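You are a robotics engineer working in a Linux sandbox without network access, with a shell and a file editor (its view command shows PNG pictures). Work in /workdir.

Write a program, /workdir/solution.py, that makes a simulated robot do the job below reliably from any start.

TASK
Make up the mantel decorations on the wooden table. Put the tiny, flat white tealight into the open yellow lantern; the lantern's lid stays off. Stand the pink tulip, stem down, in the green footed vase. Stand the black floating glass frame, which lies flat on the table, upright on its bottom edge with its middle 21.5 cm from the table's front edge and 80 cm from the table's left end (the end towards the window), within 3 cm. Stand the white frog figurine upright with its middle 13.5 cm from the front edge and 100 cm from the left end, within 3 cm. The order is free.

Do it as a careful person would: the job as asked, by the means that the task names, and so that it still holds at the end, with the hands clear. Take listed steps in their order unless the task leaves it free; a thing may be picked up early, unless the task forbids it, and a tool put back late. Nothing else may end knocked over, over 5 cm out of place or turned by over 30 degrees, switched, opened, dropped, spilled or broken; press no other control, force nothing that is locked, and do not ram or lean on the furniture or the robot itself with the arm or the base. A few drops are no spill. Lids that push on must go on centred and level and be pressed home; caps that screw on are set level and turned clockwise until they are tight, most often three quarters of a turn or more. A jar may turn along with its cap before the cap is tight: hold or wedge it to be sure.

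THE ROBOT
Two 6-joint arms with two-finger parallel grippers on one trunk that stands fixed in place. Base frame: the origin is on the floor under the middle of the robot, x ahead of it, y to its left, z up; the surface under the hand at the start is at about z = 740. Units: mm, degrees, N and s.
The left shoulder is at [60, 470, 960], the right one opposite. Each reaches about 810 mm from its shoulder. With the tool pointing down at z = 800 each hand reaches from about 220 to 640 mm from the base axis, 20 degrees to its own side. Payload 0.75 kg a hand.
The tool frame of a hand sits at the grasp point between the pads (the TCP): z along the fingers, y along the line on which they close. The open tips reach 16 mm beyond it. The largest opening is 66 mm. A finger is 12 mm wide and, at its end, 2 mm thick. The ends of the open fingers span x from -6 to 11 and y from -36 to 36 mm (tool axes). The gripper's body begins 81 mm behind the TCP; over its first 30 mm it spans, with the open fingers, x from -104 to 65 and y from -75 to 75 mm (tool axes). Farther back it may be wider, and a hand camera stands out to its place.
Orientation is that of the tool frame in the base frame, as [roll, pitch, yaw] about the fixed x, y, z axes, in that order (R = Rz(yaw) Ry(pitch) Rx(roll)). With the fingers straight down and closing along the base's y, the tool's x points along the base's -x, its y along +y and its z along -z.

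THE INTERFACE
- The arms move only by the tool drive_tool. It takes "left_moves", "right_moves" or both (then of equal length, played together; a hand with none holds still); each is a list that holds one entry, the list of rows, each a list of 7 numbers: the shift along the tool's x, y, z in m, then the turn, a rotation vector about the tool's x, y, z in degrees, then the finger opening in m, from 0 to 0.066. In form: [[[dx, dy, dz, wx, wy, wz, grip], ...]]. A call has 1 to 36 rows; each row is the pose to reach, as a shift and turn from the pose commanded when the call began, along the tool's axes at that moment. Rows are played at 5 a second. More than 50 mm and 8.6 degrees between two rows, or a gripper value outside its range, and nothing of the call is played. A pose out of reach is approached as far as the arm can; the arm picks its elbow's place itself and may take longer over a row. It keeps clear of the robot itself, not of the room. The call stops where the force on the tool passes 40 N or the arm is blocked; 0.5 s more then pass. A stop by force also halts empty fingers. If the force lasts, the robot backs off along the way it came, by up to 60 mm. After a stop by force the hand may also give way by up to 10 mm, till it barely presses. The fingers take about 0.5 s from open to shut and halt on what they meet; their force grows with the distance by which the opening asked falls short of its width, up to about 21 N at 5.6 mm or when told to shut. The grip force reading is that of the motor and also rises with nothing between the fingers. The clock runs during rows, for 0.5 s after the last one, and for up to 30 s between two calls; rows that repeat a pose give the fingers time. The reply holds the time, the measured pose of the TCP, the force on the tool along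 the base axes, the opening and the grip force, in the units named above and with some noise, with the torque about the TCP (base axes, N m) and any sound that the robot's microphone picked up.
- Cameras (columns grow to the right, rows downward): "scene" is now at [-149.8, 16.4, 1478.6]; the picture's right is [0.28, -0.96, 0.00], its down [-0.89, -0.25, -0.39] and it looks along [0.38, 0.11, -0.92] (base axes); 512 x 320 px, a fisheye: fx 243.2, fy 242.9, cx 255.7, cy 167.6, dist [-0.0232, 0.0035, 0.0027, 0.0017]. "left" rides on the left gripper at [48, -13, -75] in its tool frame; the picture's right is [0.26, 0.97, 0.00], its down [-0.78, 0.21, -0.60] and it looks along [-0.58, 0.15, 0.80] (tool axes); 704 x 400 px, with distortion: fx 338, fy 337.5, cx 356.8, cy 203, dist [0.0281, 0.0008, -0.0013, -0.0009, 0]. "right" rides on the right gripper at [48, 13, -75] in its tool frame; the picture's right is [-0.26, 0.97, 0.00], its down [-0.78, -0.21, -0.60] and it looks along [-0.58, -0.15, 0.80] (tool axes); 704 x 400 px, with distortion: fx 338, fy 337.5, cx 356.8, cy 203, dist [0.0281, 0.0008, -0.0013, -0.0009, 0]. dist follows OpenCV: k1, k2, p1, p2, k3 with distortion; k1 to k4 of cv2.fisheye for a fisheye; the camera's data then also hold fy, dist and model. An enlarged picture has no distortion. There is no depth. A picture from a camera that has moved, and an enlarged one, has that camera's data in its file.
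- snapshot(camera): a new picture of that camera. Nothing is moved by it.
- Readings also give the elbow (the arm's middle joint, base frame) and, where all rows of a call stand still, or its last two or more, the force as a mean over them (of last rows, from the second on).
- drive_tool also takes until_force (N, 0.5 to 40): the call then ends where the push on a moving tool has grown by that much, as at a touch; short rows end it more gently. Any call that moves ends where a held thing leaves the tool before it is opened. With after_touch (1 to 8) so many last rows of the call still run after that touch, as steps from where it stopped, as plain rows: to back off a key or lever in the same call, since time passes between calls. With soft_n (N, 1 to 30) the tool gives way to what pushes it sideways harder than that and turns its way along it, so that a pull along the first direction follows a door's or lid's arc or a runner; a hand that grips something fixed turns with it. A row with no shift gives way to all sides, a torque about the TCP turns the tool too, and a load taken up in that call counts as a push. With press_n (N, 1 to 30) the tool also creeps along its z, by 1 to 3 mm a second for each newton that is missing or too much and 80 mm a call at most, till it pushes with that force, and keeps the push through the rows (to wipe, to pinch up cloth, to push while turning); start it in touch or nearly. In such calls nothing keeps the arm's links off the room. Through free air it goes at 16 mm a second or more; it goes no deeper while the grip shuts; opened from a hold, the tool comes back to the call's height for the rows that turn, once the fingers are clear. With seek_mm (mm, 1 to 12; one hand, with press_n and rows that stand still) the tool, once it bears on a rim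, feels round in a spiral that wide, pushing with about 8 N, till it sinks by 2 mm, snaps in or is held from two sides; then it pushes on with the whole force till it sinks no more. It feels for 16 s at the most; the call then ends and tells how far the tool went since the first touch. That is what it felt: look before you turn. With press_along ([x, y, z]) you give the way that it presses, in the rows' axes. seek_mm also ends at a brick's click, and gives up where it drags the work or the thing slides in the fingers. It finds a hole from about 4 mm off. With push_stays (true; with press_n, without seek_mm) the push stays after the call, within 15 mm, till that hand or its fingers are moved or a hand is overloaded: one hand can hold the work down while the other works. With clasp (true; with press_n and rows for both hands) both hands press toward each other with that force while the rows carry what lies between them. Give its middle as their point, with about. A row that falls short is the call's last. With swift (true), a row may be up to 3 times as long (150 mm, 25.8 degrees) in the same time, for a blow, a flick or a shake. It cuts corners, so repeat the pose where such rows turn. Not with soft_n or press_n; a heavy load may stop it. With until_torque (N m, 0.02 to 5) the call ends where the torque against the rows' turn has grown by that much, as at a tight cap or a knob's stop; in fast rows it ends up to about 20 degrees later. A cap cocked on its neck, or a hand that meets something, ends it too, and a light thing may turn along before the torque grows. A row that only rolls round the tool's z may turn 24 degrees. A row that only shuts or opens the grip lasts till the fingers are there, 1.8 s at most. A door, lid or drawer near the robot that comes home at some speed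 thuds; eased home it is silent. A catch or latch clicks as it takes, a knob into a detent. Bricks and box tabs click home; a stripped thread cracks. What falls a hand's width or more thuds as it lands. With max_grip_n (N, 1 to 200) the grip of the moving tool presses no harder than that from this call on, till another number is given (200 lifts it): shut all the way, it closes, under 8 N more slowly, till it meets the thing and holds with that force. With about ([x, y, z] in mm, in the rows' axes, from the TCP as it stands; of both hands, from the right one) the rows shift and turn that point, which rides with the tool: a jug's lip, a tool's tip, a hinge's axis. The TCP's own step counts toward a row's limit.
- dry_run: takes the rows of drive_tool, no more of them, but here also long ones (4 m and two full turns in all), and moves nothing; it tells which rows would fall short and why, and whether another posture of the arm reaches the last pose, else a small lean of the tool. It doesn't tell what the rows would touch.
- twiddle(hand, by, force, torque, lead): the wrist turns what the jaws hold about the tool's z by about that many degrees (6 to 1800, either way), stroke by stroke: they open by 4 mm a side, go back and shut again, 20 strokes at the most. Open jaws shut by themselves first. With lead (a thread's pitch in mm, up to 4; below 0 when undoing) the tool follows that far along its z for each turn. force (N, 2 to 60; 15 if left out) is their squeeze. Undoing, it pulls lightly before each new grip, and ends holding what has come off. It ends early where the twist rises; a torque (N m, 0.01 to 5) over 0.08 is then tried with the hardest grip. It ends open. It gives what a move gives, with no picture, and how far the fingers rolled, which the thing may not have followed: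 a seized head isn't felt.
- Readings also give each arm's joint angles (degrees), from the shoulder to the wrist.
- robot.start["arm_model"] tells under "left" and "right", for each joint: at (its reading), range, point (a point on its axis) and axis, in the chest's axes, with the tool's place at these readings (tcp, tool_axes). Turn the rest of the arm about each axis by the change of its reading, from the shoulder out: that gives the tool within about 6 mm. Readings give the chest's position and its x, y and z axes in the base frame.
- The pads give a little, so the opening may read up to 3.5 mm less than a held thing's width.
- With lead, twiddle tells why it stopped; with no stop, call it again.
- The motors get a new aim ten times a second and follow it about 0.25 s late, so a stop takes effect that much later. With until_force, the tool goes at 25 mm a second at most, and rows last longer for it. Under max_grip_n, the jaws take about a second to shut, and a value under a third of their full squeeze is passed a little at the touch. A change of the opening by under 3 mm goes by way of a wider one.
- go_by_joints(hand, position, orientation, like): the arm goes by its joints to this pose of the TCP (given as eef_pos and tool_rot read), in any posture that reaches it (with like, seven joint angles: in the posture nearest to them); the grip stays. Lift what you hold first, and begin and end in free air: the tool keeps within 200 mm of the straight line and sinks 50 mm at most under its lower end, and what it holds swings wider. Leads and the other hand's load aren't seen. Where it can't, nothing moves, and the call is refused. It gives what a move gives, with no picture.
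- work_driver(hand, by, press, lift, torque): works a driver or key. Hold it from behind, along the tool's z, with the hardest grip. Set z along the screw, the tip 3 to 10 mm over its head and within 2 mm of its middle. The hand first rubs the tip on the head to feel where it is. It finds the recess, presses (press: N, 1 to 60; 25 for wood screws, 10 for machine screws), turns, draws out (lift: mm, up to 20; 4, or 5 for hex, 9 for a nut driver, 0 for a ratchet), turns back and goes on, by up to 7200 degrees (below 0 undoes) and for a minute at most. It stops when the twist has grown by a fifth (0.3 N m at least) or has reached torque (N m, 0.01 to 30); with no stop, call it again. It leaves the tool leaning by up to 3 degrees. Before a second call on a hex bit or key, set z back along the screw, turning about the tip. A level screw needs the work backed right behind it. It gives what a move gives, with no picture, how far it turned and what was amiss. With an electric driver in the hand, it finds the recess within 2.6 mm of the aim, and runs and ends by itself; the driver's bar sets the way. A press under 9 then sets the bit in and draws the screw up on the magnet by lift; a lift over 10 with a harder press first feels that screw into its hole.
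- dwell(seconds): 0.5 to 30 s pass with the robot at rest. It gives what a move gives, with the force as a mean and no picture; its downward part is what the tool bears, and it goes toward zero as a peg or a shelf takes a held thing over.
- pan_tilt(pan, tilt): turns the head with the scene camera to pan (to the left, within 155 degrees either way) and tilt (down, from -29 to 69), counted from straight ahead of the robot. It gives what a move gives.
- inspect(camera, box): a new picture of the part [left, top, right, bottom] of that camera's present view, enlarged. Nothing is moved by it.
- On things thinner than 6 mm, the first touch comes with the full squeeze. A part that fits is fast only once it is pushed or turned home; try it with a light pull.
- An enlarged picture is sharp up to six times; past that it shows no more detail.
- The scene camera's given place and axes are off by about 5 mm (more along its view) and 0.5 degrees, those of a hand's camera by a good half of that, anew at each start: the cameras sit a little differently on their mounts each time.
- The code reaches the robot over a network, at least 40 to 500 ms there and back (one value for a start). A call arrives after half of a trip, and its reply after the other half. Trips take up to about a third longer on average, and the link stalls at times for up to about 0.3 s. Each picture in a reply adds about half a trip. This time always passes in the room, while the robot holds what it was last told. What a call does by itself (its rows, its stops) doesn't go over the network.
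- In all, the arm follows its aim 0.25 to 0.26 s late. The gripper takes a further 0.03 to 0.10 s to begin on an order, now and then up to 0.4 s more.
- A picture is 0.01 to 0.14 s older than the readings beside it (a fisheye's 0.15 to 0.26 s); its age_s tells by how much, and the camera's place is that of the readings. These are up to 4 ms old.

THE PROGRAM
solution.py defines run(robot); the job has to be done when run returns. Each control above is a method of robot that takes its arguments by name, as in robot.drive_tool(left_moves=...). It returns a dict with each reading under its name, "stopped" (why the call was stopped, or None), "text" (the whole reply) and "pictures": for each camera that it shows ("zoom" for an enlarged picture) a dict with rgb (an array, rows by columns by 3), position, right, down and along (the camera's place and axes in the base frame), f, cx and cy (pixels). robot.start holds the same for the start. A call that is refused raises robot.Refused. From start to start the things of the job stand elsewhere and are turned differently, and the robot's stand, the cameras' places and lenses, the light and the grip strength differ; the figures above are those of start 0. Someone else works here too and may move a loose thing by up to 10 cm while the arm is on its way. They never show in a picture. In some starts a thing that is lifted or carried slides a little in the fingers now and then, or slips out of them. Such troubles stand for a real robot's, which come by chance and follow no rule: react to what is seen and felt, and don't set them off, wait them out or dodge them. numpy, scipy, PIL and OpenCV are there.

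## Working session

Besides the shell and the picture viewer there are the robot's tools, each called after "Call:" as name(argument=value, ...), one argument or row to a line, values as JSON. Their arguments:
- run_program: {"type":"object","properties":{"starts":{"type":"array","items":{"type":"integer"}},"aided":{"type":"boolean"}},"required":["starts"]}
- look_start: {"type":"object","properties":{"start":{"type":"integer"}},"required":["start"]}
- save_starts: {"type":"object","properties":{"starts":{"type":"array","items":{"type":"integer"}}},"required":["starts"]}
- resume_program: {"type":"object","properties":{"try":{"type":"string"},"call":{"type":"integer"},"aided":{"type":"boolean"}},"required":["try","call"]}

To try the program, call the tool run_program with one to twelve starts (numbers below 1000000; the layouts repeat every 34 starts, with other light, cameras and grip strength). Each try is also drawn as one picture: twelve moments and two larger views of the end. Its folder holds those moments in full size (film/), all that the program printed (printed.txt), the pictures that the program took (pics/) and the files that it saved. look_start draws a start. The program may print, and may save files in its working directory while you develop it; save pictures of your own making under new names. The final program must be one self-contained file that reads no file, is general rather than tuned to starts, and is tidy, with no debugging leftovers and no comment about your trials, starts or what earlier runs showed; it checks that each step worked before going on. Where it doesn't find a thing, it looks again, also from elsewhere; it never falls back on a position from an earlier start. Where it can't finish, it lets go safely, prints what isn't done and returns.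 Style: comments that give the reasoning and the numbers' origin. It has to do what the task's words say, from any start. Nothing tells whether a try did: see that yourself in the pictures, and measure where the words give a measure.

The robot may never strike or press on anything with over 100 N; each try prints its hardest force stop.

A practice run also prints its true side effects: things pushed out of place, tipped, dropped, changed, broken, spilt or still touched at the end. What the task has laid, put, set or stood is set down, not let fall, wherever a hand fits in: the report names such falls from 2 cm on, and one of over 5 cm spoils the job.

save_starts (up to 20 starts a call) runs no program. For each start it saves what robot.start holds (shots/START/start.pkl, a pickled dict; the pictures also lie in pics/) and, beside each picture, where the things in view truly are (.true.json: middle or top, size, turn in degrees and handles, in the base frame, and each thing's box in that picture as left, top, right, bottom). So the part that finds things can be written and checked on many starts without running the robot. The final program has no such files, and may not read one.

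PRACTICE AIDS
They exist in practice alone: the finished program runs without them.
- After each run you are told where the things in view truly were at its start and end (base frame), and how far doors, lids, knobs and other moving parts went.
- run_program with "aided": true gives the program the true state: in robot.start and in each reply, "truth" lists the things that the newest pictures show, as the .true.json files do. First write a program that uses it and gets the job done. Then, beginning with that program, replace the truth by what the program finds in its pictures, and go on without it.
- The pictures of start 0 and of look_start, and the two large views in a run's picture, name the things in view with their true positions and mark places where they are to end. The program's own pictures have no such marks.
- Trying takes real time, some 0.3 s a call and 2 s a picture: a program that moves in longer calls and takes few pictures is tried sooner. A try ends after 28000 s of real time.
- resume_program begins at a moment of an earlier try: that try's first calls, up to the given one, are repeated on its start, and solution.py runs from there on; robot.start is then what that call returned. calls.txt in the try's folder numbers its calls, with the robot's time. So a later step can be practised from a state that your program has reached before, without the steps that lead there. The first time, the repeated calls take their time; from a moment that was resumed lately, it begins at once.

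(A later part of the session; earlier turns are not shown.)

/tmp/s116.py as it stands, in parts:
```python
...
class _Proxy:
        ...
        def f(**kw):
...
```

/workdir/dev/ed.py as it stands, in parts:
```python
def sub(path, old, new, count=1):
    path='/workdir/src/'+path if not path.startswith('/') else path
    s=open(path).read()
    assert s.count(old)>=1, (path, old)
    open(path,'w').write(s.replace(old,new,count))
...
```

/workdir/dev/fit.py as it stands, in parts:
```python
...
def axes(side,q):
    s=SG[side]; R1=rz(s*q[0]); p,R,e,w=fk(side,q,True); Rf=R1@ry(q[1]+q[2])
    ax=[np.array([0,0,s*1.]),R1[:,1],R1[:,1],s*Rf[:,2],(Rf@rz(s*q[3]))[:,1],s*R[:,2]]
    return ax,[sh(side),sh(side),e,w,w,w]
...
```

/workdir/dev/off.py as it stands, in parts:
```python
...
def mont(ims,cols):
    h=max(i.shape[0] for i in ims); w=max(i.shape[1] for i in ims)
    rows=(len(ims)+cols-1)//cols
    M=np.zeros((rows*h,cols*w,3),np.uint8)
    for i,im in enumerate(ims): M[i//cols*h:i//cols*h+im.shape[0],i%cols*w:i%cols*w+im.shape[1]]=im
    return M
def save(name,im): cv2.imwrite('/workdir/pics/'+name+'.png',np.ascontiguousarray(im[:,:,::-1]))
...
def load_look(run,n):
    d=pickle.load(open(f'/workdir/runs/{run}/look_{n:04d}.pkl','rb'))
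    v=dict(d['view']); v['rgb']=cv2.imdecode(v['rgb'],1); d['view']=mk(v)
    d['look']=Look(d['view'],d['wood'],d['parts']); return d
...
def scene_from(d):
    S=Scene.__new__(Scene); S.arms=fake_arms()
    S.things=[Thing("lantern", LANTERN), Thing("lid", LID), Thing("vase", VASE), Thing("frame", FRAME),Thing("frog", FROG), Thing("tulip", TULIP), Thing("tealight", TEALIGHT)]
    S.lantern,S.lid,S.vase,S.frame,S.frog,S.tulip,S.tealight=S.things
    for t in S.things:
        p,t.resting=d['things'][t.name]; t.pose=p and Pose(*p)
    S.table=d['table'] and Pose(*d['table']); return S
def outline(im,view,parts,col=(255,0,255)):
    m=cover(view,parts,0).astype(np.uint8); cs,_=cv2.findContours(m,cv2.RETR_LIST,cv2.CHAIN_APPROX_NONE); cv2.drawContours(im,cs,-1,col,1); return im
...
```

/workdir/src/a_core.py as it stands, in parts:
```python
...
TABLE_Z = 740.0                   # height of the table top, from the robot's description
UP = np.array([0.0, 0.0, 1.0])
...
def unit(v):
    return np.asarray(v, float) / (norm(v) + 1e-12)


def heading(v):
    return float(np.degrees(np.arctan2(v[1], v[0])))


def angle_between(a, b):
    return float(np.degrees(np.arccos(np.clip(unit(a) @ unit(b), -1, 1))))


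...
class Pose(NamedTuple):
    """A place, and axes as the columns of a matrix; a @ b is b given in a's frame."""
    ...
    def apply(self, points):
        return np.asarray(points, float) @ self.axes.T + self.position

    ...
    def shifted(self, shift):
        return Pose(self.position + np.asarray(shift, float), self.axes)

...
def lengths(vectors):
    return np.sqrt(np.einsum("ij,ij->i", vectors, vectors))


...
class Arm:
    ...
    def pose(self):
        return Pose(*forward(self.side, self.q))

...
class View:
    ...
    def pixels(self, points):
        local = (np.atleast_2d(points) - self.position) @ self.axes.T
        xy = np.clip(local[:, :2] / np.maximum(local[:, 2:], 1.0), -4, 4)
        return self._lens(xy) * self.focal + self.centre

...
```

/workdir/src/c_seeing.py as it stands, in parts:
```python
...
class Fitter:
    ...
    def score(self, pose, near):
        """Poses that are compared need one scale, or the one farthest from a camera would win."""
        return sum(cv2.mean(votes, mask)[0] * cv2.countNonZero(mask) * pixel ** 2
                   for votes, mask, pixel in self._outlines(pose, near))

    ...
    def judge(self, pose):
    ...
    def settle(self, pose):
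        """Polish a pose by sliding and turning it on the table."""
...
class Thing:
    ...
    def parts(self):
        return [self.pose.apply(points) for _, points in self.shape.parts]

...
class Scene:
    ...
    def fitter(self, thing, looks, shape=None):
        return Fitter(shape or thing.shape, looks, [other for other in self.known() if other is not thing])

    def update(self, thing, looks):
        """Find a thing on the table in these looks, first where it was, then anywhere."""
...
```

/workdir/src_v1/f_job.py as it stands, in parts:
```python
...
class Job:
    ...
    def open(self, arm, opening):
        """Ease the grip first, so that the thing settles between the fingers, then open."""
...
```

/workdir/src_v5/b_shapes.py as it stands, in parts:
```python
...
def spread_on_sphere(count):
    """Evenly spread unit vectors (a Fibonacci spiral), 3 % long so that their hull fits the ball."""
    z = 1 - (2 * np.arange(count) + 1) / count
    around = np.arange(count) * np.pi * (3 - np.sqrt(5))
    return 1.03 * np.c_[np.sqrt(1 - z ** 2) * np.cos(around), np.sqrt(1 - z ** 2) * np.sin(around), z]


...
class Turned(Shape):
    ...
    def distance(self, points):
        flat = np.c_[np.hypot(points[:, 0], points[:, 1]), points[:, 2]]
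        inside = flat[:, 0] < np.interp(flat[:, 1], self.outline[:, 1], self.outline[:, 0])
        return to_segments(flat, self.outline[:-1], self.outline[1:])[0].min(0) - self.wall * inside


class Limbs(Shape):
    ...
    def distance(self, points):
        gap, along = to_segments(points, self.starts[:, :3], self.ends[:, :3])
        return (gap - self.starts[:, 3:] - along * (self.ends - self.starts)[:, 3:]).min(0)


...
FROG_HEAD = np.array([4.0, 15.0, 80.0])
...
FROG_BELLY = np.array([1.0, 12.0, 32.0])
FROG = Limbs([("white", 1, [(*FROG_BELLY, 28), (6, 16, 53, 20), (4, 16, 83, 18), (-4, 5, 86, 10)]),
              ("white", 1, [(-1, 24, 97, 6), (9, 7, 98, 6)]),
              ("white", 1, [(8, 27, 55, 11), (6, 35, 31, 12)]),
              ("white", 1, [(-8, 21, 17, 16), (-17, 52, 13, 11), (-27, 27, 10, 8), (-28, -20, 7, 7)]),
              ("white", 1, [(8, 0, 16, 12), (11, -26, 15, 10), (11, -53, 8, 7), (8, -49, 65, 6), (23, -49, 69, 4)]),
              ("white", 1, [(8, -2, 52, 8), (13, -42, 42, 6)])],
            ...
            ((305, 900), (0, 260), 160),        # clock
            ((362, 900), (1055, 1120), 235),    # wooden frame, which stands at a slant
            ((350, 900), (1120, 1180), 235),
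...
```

View /workdir/pics/v1.png

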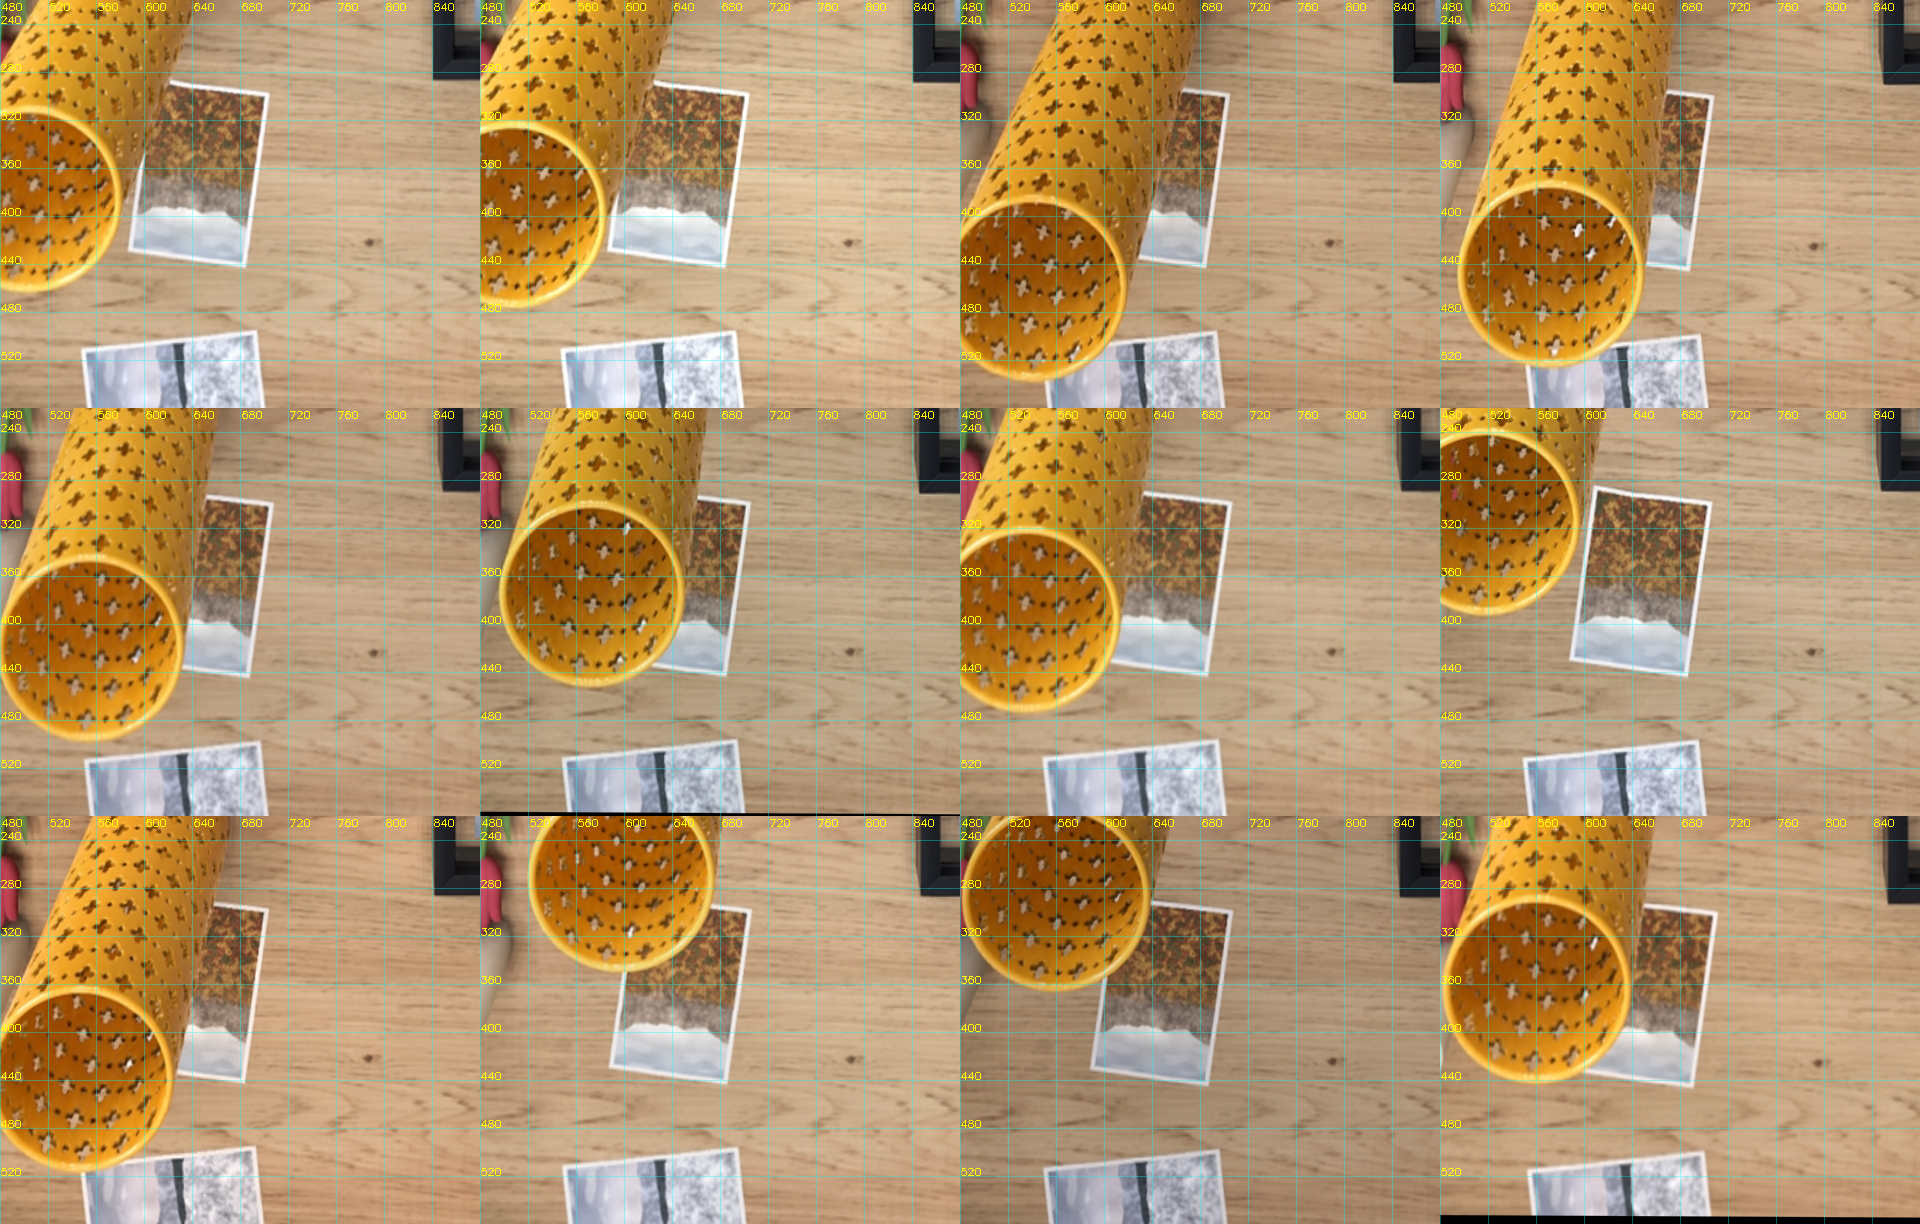

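```bash
cd /workdir && cat dev/ed.py; cat dev/resume.py; cat /tmp/body.py; python - <<'E'
exec(open('/workdir/dev/ed.py').read())
sub(B,'''            ((362, 900), (1055, 1120), 235),    # wooden''','''            ((320, 900), (570, 720), 0),        # paper print, with a sky as white as the frog
            ((362, 900), (1055, 1120), 235),    # wooden''')
E
cat > /tmp/v.py <<'E'
exec(open('/workdir/dev/off.py').read())
import time
ims=[]
for ns in ((13,),(18,20),(40,42),(62,64)):
    ds=[load_look('057_start243',n) for n in ns]; S=scene_from(ds[0]); S.frog.pose=None
    looks=[d['look'] for d in ds]
    t=time.time(); S.update(S.frog,looks); 
    F=S.fitter(S.frog,looks); tr=ds[0]['truth']['frog figurine']
    if S.frog.pose is None: print(ns,'none'); continue
    m=F.judge(S.frog.pose)
    print(ns,[d['cam'] for d in ds],np.round(m[1:],2).tolist(),S.frog.pose.apply([0,0,49.5]),'tilt',angle_between(S.frog.pose.axes[:,2],UP),tr['centre'],tr['tilt'],tr['yaw'],'%.1f'%(time.time()-t))
    # general search
    t=time.time()
    c=S.frog.pose.apply(FROG.middle)
    poses=[]
    for R in Rotation.random(600,random_state=0).as_matrix():
        p=Pose(c,R)@Pose(-FROG.middle)
        dz=TABLE_Z-p.apply(FROG.points)[:,2].min()
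        ray=unit(c-looks[-1].view.position)
        poses.append(p.shifted(ray*dz/ray[2]))
    sc=np.array([F.score(p,c) for p in poses])
    ms=[F.settle(poses[i]) for i in np.argsort(-sc)[:8]]
    for m in sorted(ms,key=lambda m:-m.score)[:4]: print('   ',np.round(m[1:],2).tolist(),m.pose.apply([0,0,49.5]),'tilt %.0f'%angle_between(m.pose.axes[:,2],UP),'up in frog',np.round(m.pose.axes[2]*100),'low %.0f'%(m.pose.apply(FROG.points)[:,2].min()))
    print('%.1f'%(time.time()-t))
    b=max(ms,key=lambda m:m.score).pose
    for d in ds:
        im=d['view'].rgb.copy(); outline(im,d['view'],S.frog.parts()); outline(im,d['view'],Thing('',FROG,b).parts(),(0,255,0))
        u,v=d['view'].pixels(c)[0].astype(int); u=np.clip(u,100,im.shape[1]-100); v=np.clip(v,100,im.shape[0]-100)
        ims.append(cv2.resize(im[v-100:v+100,u-100:u+100],None,fx=2,fy=2))
save('v1',mont(ims,4))
E
python /tmp/v.py
```

```text
def sub(path, old, new, count=1):
    path='/workdir/src/'+path if not path.startswith('/') else path
    s=open(path).read()
    assert s.count(old)>=1, (path, old)
    open(path,'w').write(s.replace(old,new,count))
def between(path, start, end, new):
    path='/workdir/src/'+path if not path.startswith('/') else path
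    s=open(path).read(); a=s.index(start); b=s.index(end,a) if end else len(s)
    open(path,'w').write(s[:a]+new+s[b:])
A,B,C,D,E,F='a_core.py','b_shapes.py','c_seeing.py','d_room.py','e_plans.py','f_job.py'
# usage: resume.py RUN LOOK [body.py] : builds a solution.py that takes over the state saved with that look
import sys,pickle,re,glob,numpy as np
run,n=sys.argv[1],int(sys.argv[2])
d=pickle.load(open(f'/workdir/runs/{run}/look_{n:04d}.pkl','rb'))
if 'cal' not in d:
    line=open(f'/workdir/runs/{run}/log.txt').readline(); v=[float(x) for x in re.findall(r'-?\d+\.\d*',line[line.index('['):])]
    d['cal']=(np.array(v[:6]),{k:(np.array(v[6+9*i:12+9*i]),np.r_[v[12+9*i:15+9*i],0,0,0],np.zeros(6),min(66,round(d['arms'][k][1]))) for i,k in enumerate(('left','right'))}); d['woods']={}
st={k:d[k] for k in('cal','woods','things','table','truth')}
src=''.join(open(f).read() for f in sorted(glob.glob('/workdir/src/*.py')))+open('/workdir/dev/wrap.py').read()
src+=f'''
_ST=_pk.loads({pickle.dumps(st)!r})
class _NoPan:
    def __init__(s,r): s._r=r
    def __getattr__(s,k): return (lambda **kw:None) if k=='pan_tilt' else getattr(s._r,k)
def get_ready(robot):
    if 'left_joint angles' not in robot.start: robot._r.start=robot.dwell(seconds=0.5)
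    arms={{s:Arm(robot,s) for s in MIRROR}}
    for k,a in arms.items(): a.zero,a.mount,a.drift,a.grip=_ST['cal'][1][k]; a.anchor()
    e=Eyes(_NoPan(robot),arms); e.error=_ST['cal'][0]; e.whole.position,e.whole.axes=place_head_view(e.whole,e.error); e.tiles=[e.whole]
    return e
find_table=lambda *a:Pose(*_ST['table'])
_si=Scene.__init__
def _init(s,e):
    _si(s,e); s.wood.update(_ST['woods'])
    for t in s.things: p,t.resting=_ST['things'][t.name]; t.pose=p and Pose(*p)
Scene.__init__=_init
'''
if len(sys.argv)>3: src+=open(sys.argv[3]).read()
open('/workdir/solution.py','w').write(src)
def _work(self):
    self.scene.frog.pose=None; self.scene.frog.resting=True
    self.park(); self.scene.look_everywhere()
    self.see_to(STEPS[3], self.frog_done, self.put_frog, 4)
    self.see_to(STEPS[2], self.frame_done, self.put_frame, 2)
    self.park()
Job.work=_work
(13,) ['scene'] [3737.15, 0.71, 0.9, 0.14] [366.1 -62.5 789.5] tilt 0.00011459665254114654 [384.0, -71.0, 780.0] 116 17.0 2.8
    [4163.85, 0.58, 0.97, 0.09] [368.  -55.5 803.2] tilt 41 up in frog [ 62. -20.  76.] low 743
    [3986.63, 0.61, 0.95, 0.11] [358.1 -50.6 796.8] tilt 123 up in frog [-76.  36. -55.] low 747
    [3893.14, 0.74, 0.95, 0.12] [355.4 -59.7 794.2] tilt 115 up in frog [  7.  90. -42.] low 738
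    [3798.58, 0.75, 0.91, 0.13] [356.5 -56.6 792.3] tilt 114 up in frog [-69.  60. -41.] low 735
0.9
(18, 20) ['left', 'scene'] [3100.34, 0.68, 0.86, 0.06] [368.2 -41.7 775.6] tilt 81.1962470128424 [384.0, -71.0, 780.0] 116 17.0 2.9
    [3123.83, 0.66, 0.89, 0.11] [370.3 -41.1 775.8] tilt 75 up in frog [-93. -26.  27.] low 739
    [3114.26, 0.66, 0.9, 0.11] [369.  -40.9 777.1] tilt 74 up in frog [-92. -29.  27.] low 740
    [3072.91, 0.67, 0.85, 0.06] [370.9 -41.8 772.1] tilt 86 up in frog [-99. -13.   7.] low 739
    [2951.36, 0.62, 0.92, 0.19] [365.3 -39.6 784.9] tilt 135 up in frog [-71.  -5. -70.] low 738
1.6
(40, 42) ['right', 'scene'] [5401.92, 0.75, 0.85, 0.22] [376.4 -47.5 778.7] tilt 77.43615016010503 [384.0, -71.0, 780.0] 116 17.0 2.9
    [7073.42, 0.94, 0.95, 0.0] [381.7 -68.4 785.4] tilt 115 up in frog [ 46. -78. -43.] low 740
    [7056.49, 0.89, 0.94, 0.04] [386.  -67.7 773.6] tilt 114 up in frog [ 47. -78. -41.] low 729
    [6072.84, 0.73, 0.85, 0.09] [387.8 -44.7 777.2] tilt 66 up in frog [-91.  -9.  41.] low 741
    [5883.1, 0.93, 0.87, 0.15] [379.8 -54.3 772.3] tilt 127 up in frog [-54. -58. -61.] low 723
1.9
(62, 64) ['left', 'scene'] [2943.21, 0.63, 0.89, 0.16] [368.  -61.8 789.5] tilt 0.00011459665254114654 [384.0, -71.0, 780.0] 116 17.0 2.8
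    [3524.52, 0.69, 0.94, 0.0] [376.8 -68.4 793.7] tilt 117 up in frog [ 48. -75. -46.] low 747
    [3291.01, 0.56, 0.97, 0.12] [367.7 -52.7 803.5] tilt 42 up in frog [ 62. -25.  75.] low 742
    [3141.2, 0.61, 0.95, 0.13] [360.3 -48.9 796.9] tilt 127 up in frog [-75.  27. -60.] low 751
    [3113.25, 0.72, 0.95, 0.1] [356.8 -59.3 794.1] tilt 116 up in frog [  6.  90. -43.] low 738
1.9
```

View /workdir/pics/v1.png

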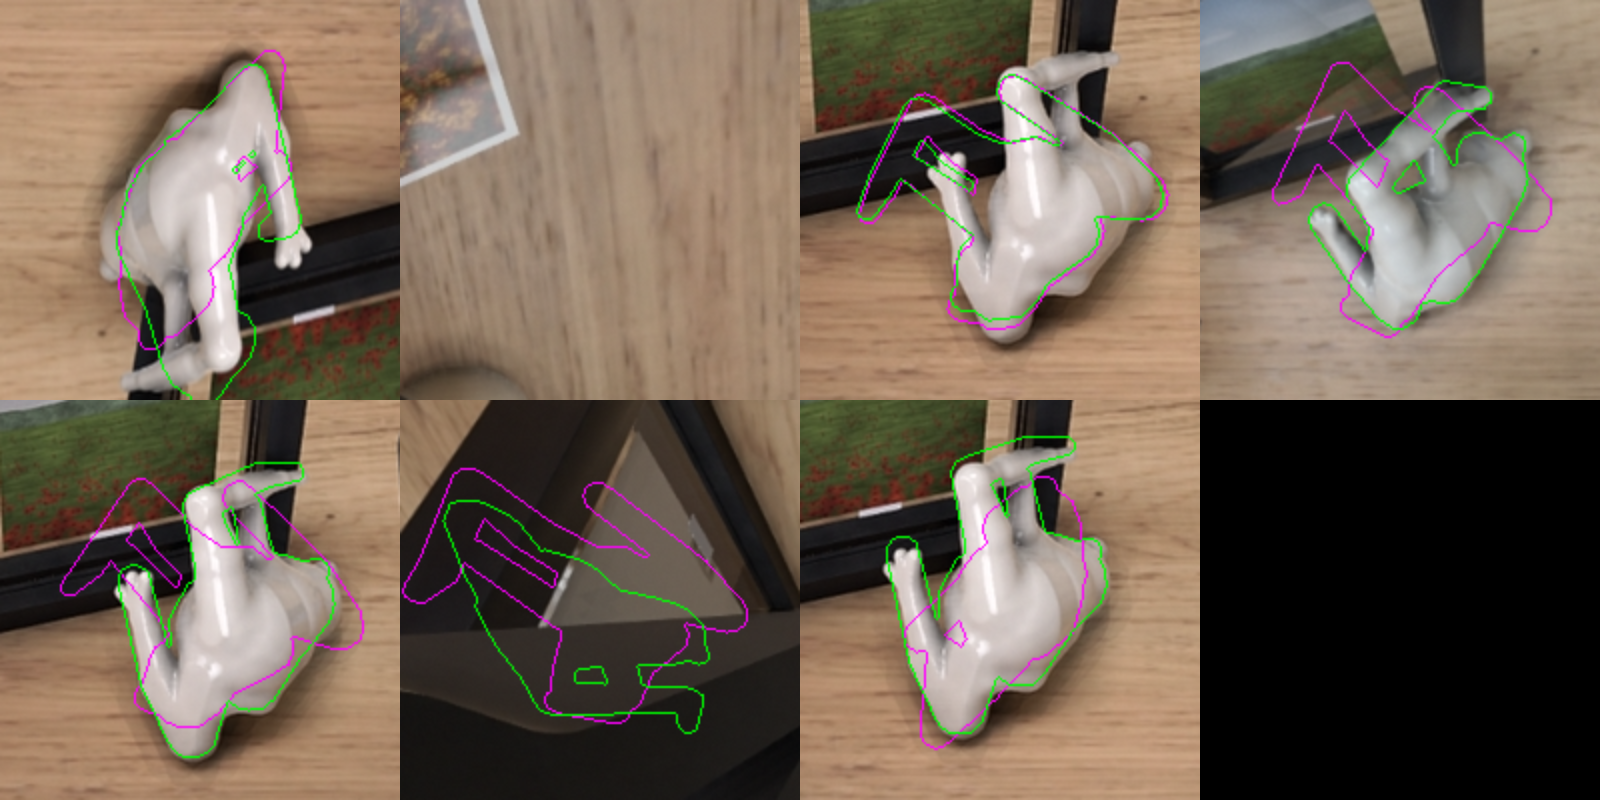

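```bash
cd /workdir && cat dev/rests.py; python dev/rests.py
```

```text
exec(open('/workdir/dev/off.py').read())
from collections import defaultdict
groups=defaultdict(list)
for run in sorted(glob.glob('runs/0[12]*')):
    for f in sorted(glob.glob(run+'/look_*.pkl')):
        d=pickle.load(open(f,'rb')); t=d['truth'].get('frog figurine')
        if t and t['tilt']>60 and d['things']['frog'][1]: groups[(run[5:],tuple(t['centre']),t['yaw'],t['tilt'])].append(int(f[-8:-4]))
ims=[]
for k,ns in groups.items():
    ds=[load_look(k[0],n) for n in ns]; c=np.array(k[1])
    ds=[d for d in ds if d['view'].shows(c,25)[0] and d['view'].rgb.shape[0]<700]
    hand=[d for d in ds if d['cam']!='scene'][:2]; ds=[d for d in ds if d['cam']=='scene'][:1]+hand
    if not ds: continue
    S=scene_from(ds[0]); F=S.fitter(S.frog,[d['look'] for d in ds])
    def at(x,R):
        A=turn(x[2:]*1.0)@R; z=-(FROG.points@A[2]).min(); p=c+np.r_[x[:2],0]-A@[0,0,49.5]; return Pose(at_height(p,740+z),A)
    c0=[rot_z(y)@rot_y(t)@rot_z(r) for y in range(0,360,15) for t in (85,100) for r in range(0,360,20)]
    c0=sorted(c0,key=lambda R:-F.score(at(np.zeros(5),R)))[:4]; best=None
    for R in c0:
        x=np.zeros(5)
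        for st in(6,2): x=minimize(lambda x:-F.score(at(x,R)),x,method='Nelder-Mead',options={'initial_simplex':x+np.r_[[0*x],st*np.eye(5)],'maxfev':300}).x
        m=F.judge(at(x,R))
        if best is None or m.score>best.score: best=m
    p=best.pose; up=p.axes[2]
    print(k,len(hand),'up',np.round(up,2).tolist(),'tilt %.0f roll %.0f z %.1f'%(angle_between(up,UP),heading([-up[0],up[1]]),p.position[2]-740),'cerr',p.apply([0,0,49.5])-c,'yaw %.0f'%heading(-p.axes[:,1]),'pur %.2f spill %.2f'%best[3:])
    for d in ds[:2]:
        im=outline(d['view'].rgb.copy(),d['view'],[p.apply(q) for _,q in FROG.parts]); u,v=d['view'].pixels(c)[0].astype(int); r=int(85*d['view'].focal[0]/d['view'].depth(c)[0])
        im=cv2.getRectSubPix(im,(2*r,2*r),(int(u),int(v))); im=cv2.resize(im,(220,220),interpolation=cv2.INTER_AREA); cv2.putText(im,f'{k[0][:3]}/{k[0][-3:]} t{k[3]}',(3,12),0,0.45,(255,0,0)); ims.append(im)
save('a',mont(ims,7))Traceback (most recent call last):
  File "/workdir/dev/rests.py", line 18, in <module>
    c0=sorted(c0,key=lambda R:-F.score(at(np.zeros(5),R)))[:4]; best=None
       ~~~~~~^^^^^^^^^^^^^^^^^^^^^^^^^^^^^^^^^^^^^^^^^^^^^
  File "/workdir/dev/rests.py", line 18, in <lambda>
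    c0=sorted(c0,key=lambda R:-F.score(at(np.zeros(5),R)))[:4]; best=None
                               ~~~~~~~^^^^^^^^^^^^^^^^^^^
TypeError: Fitter.score() missing 1 required positional argument: 'near'
```

```bash
cd /workdir && cat > dev/hull.py <<'E'
exec(open('/workdir/dev/off.py').read())
g=np.mgrid[-40:40:2,-66:70:2,0:106:2].reshape(3,-1).T.astype(float)
ins=np.concatenate([FROG.distance(p)<0 for p in np.array_split(g,20)])
com=g[ins].mean(0); print('com',com)
def study(com):
    P=FROG.points-com
    h=lambda u:-(P@u).min()
    rng=np.random.default_rng(0); res=[]
    for u in spread_on_sphere(600)/1.03:
        for st in (0.08,0.04,0.02,0.01):
            while True:
                c=u+st*rng.normal(size=(60,3))/1.4; c/=lengths(c)[:,None]
                hs=-(P@c.T).min(0)
                if hs.min()>=h(u)-1e-3: break
                u=c[hs.argmin()]
        for r in res:
            if angle_between(r[0],u)<10: r[1]+=1; break
        else: res.append([u,1])
    for u,n in sorted(res,key=lambda r:-r[1]):
        print('up',np.round(u*100),'share %.0f%%'%(n/6),'h %.1f'%h(u),'tilt %.0f roll %.0f'%(angle_between(u,UP),heading([-u[0],u[1]])),'belly z %.1f'%(-((FROG.points-FROG_BELLY)@u).min()),'head z %.1f'%(-((FROG.points-FROG_HEAD)@u).min()))
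study(com)
for r in FROG.rests: print(np.round(r.axes[2]*100))
E
python dev/hull.py
```

```text
com [ 0.5  9.2 38.8]
up [ 97.   2. -26.] share 41% h 27.0 tilt 105 roll 179 belly z 29.2 head z 19.7
up [-99.  -4. -13.] share 32% h 27.8 tilt 98 roll -3 belly z 28.1 head z 18.5
up [-92. -39.  -8.] share 20% h 28.4 tilt 95 roll -23 belly z 27.5 head z 19.7
up [-91.   1.  42.] share 4% h 30.0 tilt 65 roll 1 belly z 26.7 head z 44.1
up [-98.  12.  13.] share 2% h 28.9 tilt 82 roll 7 belly z 27.9 head z 31.7
up [-62. -27.  74.] share 1% h 33.3 tilt 43 roll -24 belly z 27.2 head z 59.9
[  0.   0. 100.]
[-100.    0.   -3.]
[-88. -47. -12.]
[ 97.   0. -26.]
```

```bash
cd /workdir && python dev/resume.py 056_start243 297 /tmp/body.py
```

```text
(no output)
```

Call:
resume_program(
  try="055_start243",
  call=274,
  aided=true,
)

```text
start 243: the program ran to its end; ended at 780 s after 249 calls; force stops 0; side effects: white frog tipped; picture: runs/058_start243/film.png
truly, at the start (base frame, mm): tealight middle [265.0, 432.0, 748.0], turned 107.0 degrees; ceramic lantern middle [317.0, 167.0, 848.0], turned 164.0 degrees; silk tulip middle [366.0, 309.0, 751.0], turned -90.0 degrees; footed vase middle [391.0, 494.0, 828.0], turned -35.0 degrees; floating frame middle [354.0, -130.0, 755.0], turned 90.0 degrees; framing table top [525.0, -100.0, 740.0], turned -90.0 degrees; frog figurine middle [419.0, -322.0, 790.0], turned -90.0 degrees; top rail middle [580.0, -350.0, 957.0], turned 78.0 degrees; glazed beach photo middle [580.0, -350.0, 853.0], turned 78.0 degrees; flameless candle middle [530.0, 320.0, 791.0], turned -90.0 degrees
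truly, at the end (base frame, mm): tealight middle [317.0, 169.0, 753.0], turned 73.0 degrees; ceramic lantern middle [317.0, 167.0, 848.0], turned 164.0 degrees; silk tulip middle [379.0, 511.0, 896.0], turned -128.0 degrees; footed vase middle [391.0, 494.0, 828.0], turned -35.0 degrees; floating frame middle [423.0, -10.0, 854.0], turned 107.0 degrees; frog figurine middle [353.0, -137.0, 772.0], turned -116.0 degrees
truly, parts that move: cream candle key slides from 0 (shut) to 2 (open) mm: -0 at the start, -0 to -0 on the way, -0 at the end
Putting the frog at its place: the frog has tipped over.
Putting the frog at its place: the frog could not be approached.
Putting the frog at its place: the fingers closed to 0 mm: that is not the frog.
Putting the frog at its place: the fingers closed to 9 mm: that is not the frog.
Not done: putting the tealight into the lantern; the tulip into the vase; the frog at its place.
```

```bash
cd /workdir && cp solution_043.py solution.py; cut -c1-210 runs/058_start243/log.txt | grep -v "upd lantern" | head -120
```

```text
  480 #3  table [205.6 794.4] -0.00 true None
  480 #13     upd frog seen err [-17.6   8.6] moved 0 yaw -137
  480 #14  frog_done  -> False (6s)
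  500 #20        upd frog seen err [-7.7 28.3] moved 58 yaw 107
  500 #23        upd frog seen err [-4.7 26.9] moved 12 yaw 2
  500 #23    come_in frog gap 18 tilt 30 n14 q[60, 31, 100, -40, 35, -102] miss [-39.2  -6.4 196.8] F [ -5.9 -10.8  -2.9] -> False (15s)
  500 #24       upd frog seen err [-10.1  29.3] moved 6 yaw 8
  500 #24   take TROUBLE the frog has tipped over
  500 #24  put_frog TROUBLE the frog has tipped over
  514 #35      upd frog seen err [-11.8  29.2] moved 3 yaw 25
  514 #35  recover  -> None (24s)
  514 #36      upd frog seen err [-15.4  30.2] moved 12 yaw 109
  514 #36  frog_done  -> False (3s)
  514 #37       upd frog seen err [-16.1  29.8] moved 2 yaw 115
  527 #42        upd frog seen err [-14.8  29. ] moved 3 yaw 102
  533 #48        upd frame seen err [-91.5 179.7] moved 202 yaw -138
  533 #48        upd frog seen err [-25.7  29.1] moved 17 yaw 122
  533 #51        upd frame seen err [ 85.  -90.8] moved 323 yaw -20
  533 #51        upd frog seen err [-25.   30.2] moved 2 yaw 125
  533 #51    come_in frog gap 18 tilt 45 n16 q[73, 50, 79, -50, 67, 122] miss [ -9.8   4.6 185.8] F [ 1.8  4.6 -0.3] -> False (27s)
  533 #52       upd frog seen err [-26.9  31.3] moved 3 yaw 128
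  552 #59        upd frame seen err [ 2.3 -2.3] moved 121 yaw 106
  552 #59        upd frog seen err [-14.8  29.8] moved 17 yaw 119
  552 #62        upd frame seen err [ 3.2 -2.3] moved 1 yaw 107
  552 #62        upd frog seen err [-13.8  29.1] moved 2 yaw 122
  552 #62    come_in frog gap 18 tilt 15 n15 q[64, 42, 81, -18, 58, -85] miss [ -1.2   2.2 223.1] F [ 0.5  2.9 -6. ] -> False (15s)
  552 #63       upd frog seen err [-16.1  29.2] moved 4 yaw 106
  566 #68        upd frog seen err [-16.8  29. ] moved 1 yaw 102
  574 #75        upd frame seen err [-91.9 179.2] moved 202 yaw -138
  574 #75        upd frog hidden err [-16.8  29. ] moved 0 yaw 102
  574 #78        upd frame seen err [-90.6 184.5] moved 6 yaw -134
  574 #78        upd frog hidden err [-16.8  29. ] moved 0 yaw 102
  586 #84        upd frame seen err [-1.6  1.6] moved 203 yaw -73
  586 #84        upd frog hidden err [-16.8  29. ] moved 0 yaw 102
  586 #87        upd frog hidden err [-16.8  29. ] moved 0 yaw 102
  597 #94        upd frog hidden err [-16.8  29. ] moved 0 yaw 102
  602 #99        upd frog seen err [-15.1  29.9] moved 11 yaw 56
  602 #102        upd frog seen err [-14.4  29.4] moved 2 yaw 73
  602 #102    come_in frog gap 18 tilt 45 n16 q[73, 50, 78, -49, 68, 123] miss [-11.6   5.6  43.7] F [ 2.8  9.4 -1.8] -> False (73s)
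  602 #103       upd frog hidden err [-14.4  29.4] moved 0 yaw 73
  615 #115       upd frog seen err [-15.5  28.9] moved 9 yaw 103
  627 #120        upd frog seen err [-15.6  29.3] moved 2 yaw 107
  633 #123        follow miss right [-0.2 -0.1 -0.1  0.1 -0.1  0. ] F [ 5.6 25.6 -0.3] q [ 74.  35.  68. -44.  88. 106.]
  634 #127        upd frog seen err [-24.   29.8] moved 12 yaw 117
  634 #130        upd frog seen err [-25.2  30. ] moved 4 yaw 122
  634 #130    come_in frog gap 18 tilt 45 n16 q[73, 51, 76, -49, 69, 123] miss [-10.2   5.  186.8] F [ -3.3 -20.8  -1.4] -> False (20s)
  634 #131       upd frog seen err [-27.6  32.1] moved 5 yaw 132
  648 #137        upd frame seen err [ 3.1 -1.5] moved 6 yaw -72
  648 #137        upd frog seen err [-16.3  28.6] moved 14 yaw 130
  648 #140        upd frame seen err [ 1.4 -1.6] moved 2 yaw -74
  648 #140        upd frog seen err [-16.2  28.7] moved 1 yaw 132
  648 #140    come_in frog gap 18 tilt 15 n15 q[64, 42, 81, -18, 58, -85] miss [-19.2   9.7 224.9] F [ 5.8 17.1  1.7] -> False (9s)
  648 #140   take TROUBLE the frog could not be approached
  648 #140  put_frog TROUBLE the frog could not be approached
  658 #151      upd frame seen err [-2.2  0.7] moved 4 yaw -77
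  658 #151      upd frog seen err [-16.3  29.5] moved 13 yaw 112
  658 #151  recover  -> None (26s)
  658 #152      upd frog seen err [-16.5  29.9] moved 1 yaw 117
  658 #152  frog_done  -> False (4s)
  658 #153       upd frog seen err [-16.5  29.9] moved 0 yaw 118
  671 #158        upd frog seen err [-14.8  29. ] moved 3 yaw 106
  678 #165        upd frog seen err [-22.5  28.5] moved 12 yaw 110
  678 #168        upd frog seen err [-23.5  29.2] moved 3 yaw 117
  684 #172        upd frog hidden err [-23.5  29.2] moved 0 yaw 117
  687 #176        upd frog hidden err [-23.5  29.2] moved 0 yaw 117
  694 #183        upd frog seen err [-18.   31.7] moved 7 yaw 130
  700 #186    come_in frog gap 18 tilt 45 n16 q[73, 50, 78, -49, 68, 123] miss [-1.3  3.4  5.7] F [-2.2 -1.   5.3] -> True (58s)
  702 #187       truth frog figurine [384.0, -71.0, 780.0] -> [351.0, -124.0, 772.0] yaw -124.0 tilt 90
  706 #190       truth frog figurine [351.0, -124.0, 772.0] -> [353.0, -135.0, 772.0] yaw -118.0 tilt 94
  706 #190   take TROUBLE the fingers closed to 0 mm: that is not the frog
  706 #190  put_frog TROUBLE the fingers closed to 0 mm: that is not the frog
  710 #191      truth frog figurine [353.0, -135.0, 772.0] -> [351.0, -135.0, 772.0] yaw -117.0 tilt 90
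  716 #202      upd frog seen err [-2.7  2.6] moved 116 yaw 53
  716 #202  recover  -> None (31s)
  716 #203      upd frog seen err [-2.8  2.6] moved 0 yaw 55
  716 #203  frog_done  -> False (5s)
  716 #204       upd frog seen err [-2.4  2.7] moved 1 yaw 50
  732 #208        upd frog seen err [-2.7  2.7] moved 1 yaw 52
  736 #212        upd frog seen err [-2.9  3. ] moved 0 yaw 55
  741 #217        upd frog seen err [-2.8  3.5] moved 1 yaw 57
  744 #220        upd frog seen err [-3.   3.8] moved 1 yaw 78
  751 #226        upd frog seen err [-3.   3.9] moved 0 yaw 82
  759 #231    come_in frog gap 18 tilt 0 n14 q[55, 28, 104, 0, 49, -8] miss [-0.1 -4.  -2.1] F [2.1 2.8 5.7] -> True (39s)
  762 #233       grip 14/200 frog [353.0, -135.0, 773.0] 88 -> [353.0, -137.0, 772.0] 90 z 798.3
  764 #235       grip 36/200 frog [353.0, -137.0, 772.0] 90 -> [353.0, -137.0, 772.0] 90 z 797.9
  764 #235   take TROUBLE the fingers closed to 9 mm: that is not the frog
  764 #235  put_frog TROUBLE the fingers closed to 9 mm: that is not the frog
  773 #247      upd frog seen err [-2.9  2.2] moved 4 yaw 50
  773 #247  recover  -> None (21s)
  773 #248      upd frog seen err [-2.8  2.5] moved 0 yaw 53
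  773 #248  frog_done  -> False (3s)
  773 #249  frame_done  -> True (1s)
  773 #249  real 536
```

View /workdir/runs/058_start243/film.png

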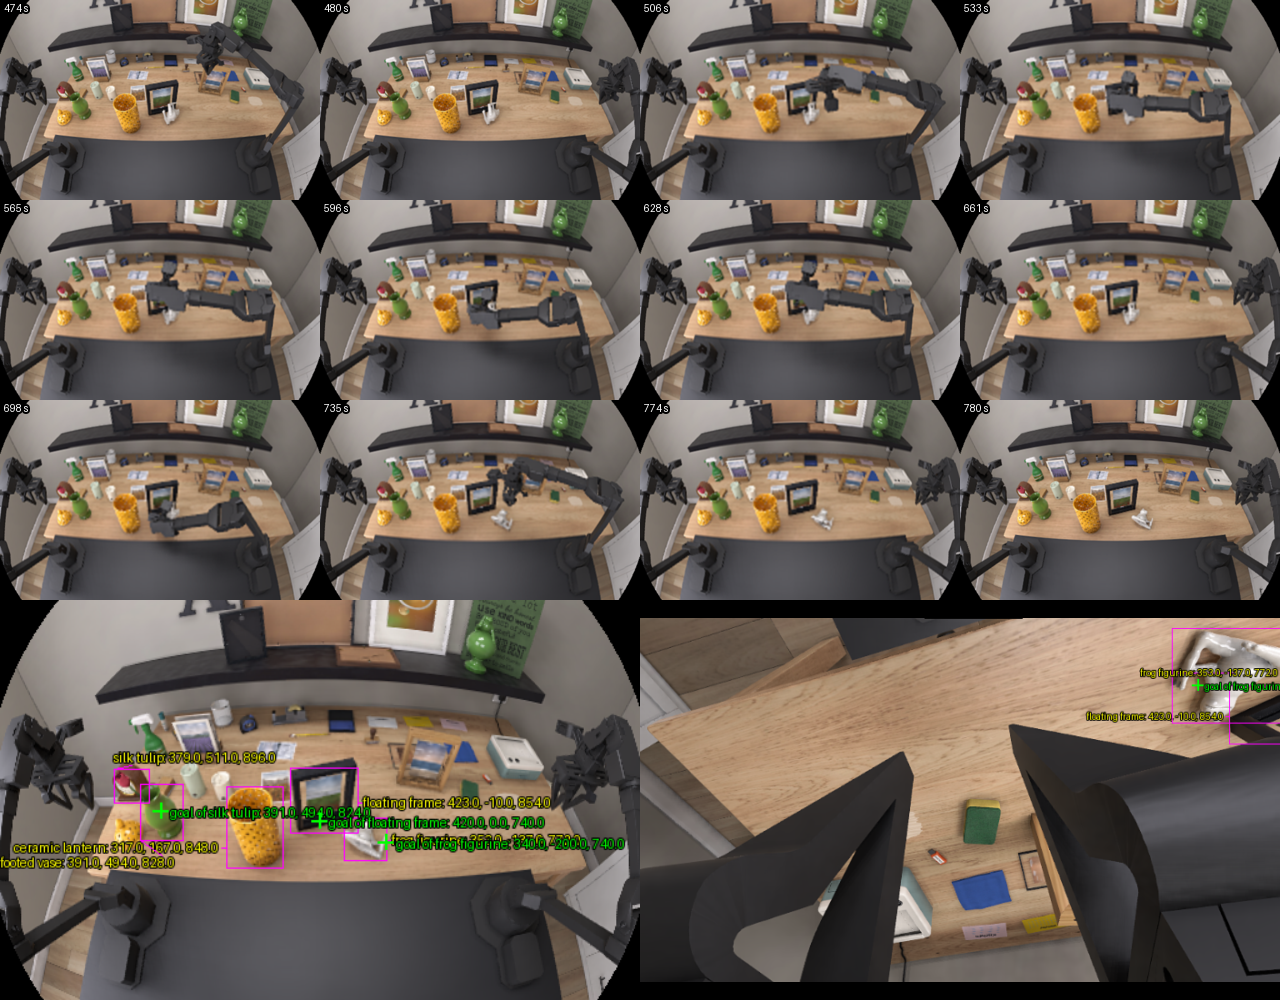

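```bash
cd /workdir && ls runs/058_start243/look_00[4-8]* | tr '\n' ' '; cat > /tmp/v.py <<'E'
exec(open('/workdir/dev/off.py').read())
import time
ims=[]
run='058_start243'
have=sorted(int(f[-8:-4]) for f in glob.glob(f'/workdir/runs/{run}/look_*'))
for lo,hi in ((45,48),(49,51),(72,75)):
    ds=[load_look(run,n) for n in have if lo<=n<=hi]; S=scene_from(ds[0])
    looks=[d['look'] for d in ds]
    F=S.fitter(S.frame,looks)
    print(lo,[d['cam'] for d in ds],'before',np.round(F.judge(S.frame.pose)[1:],2).tolist(),'settled',np.round(F.settle(S.frame.pose)[1:],2).tolist())
    old=S.frame.parts()
    S.update(S.frame,looks); print('  after',np.round(F.judge(S.frame.pose)[1:],2).tolist(),S.frame.pose.position)
    for d,(view,maps) in zip(ds,F.sources):
        im=d['view'].rgb.copy(); outline(im,view,old); outline(im,view,S.frame.parts(),(0,255,0)); outline(im,view,d['parts'],(0,255,255))
        ims.append(im); ims.append(np.uint8(np.dstack([maps['black']]*3)*127+127))
save('v1',cv2.resize(mont(ims,4),None,fx=0.65,fy=0.65,interpolation=cv2.INTER_AREA))
E
python /tmp/v.py
```

```text
runs/058_start243/look_0040.pkl runs/058_start243/look_0042.pkl runs/058_start243/look_0046.pkl runs/058_start243/look_0048.pkl runs/058_start243/look_0049.pkl runs/058_start243/look_0051.pkl runs/058_start243/look_0052.pkl runs/058_start243/look_0056.pkl runs/058_start243/look_0059.pkl runs/058_start243/look_0060.pkl runs/058_start243/look_0062.pkl runs/058_start243/look_0063.pkl runs/058_start243/look_0066.pkl runs/058_start243/look_0068.pkl runs/058_start243/look_0073.pkl runs/058_start243/look_0075.pkl runs/058_start243/look_0076.pkl runs/058_start243/look_0078.pkl runs/058_start243/look_0082.pkl runs/058_start243/look_0084.pkl runs/058_start243/look_0085.pkl runs/058_start243/look_0087.pkl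 45 ['right', 'scene'] before [4599.65, 0.25, 0.87, 0.06] settled [4663.6, 0.25, 0.9, 0.06]
  after [2902.32, 0.29, 0.91, 0.27] [276. 149. 854.]
49 ['right', 'scene'] before [1291.36, 0.15, 0.81, 0.15] settled [1704.58, 0.13, 0.98, 0.12]
  after [1291.36, 0.15, 0.81, 0.15] [329.5 170.7 854. ]
72 ['right', 'scene'] before [4947.48, 0.25, 0.87, 0.06] settled [5013.96, 0.25, 0.91, 0.07]
  after [2915.12, 0.3, 0.91, 0.27] [275.9 148.9 854. ]
```

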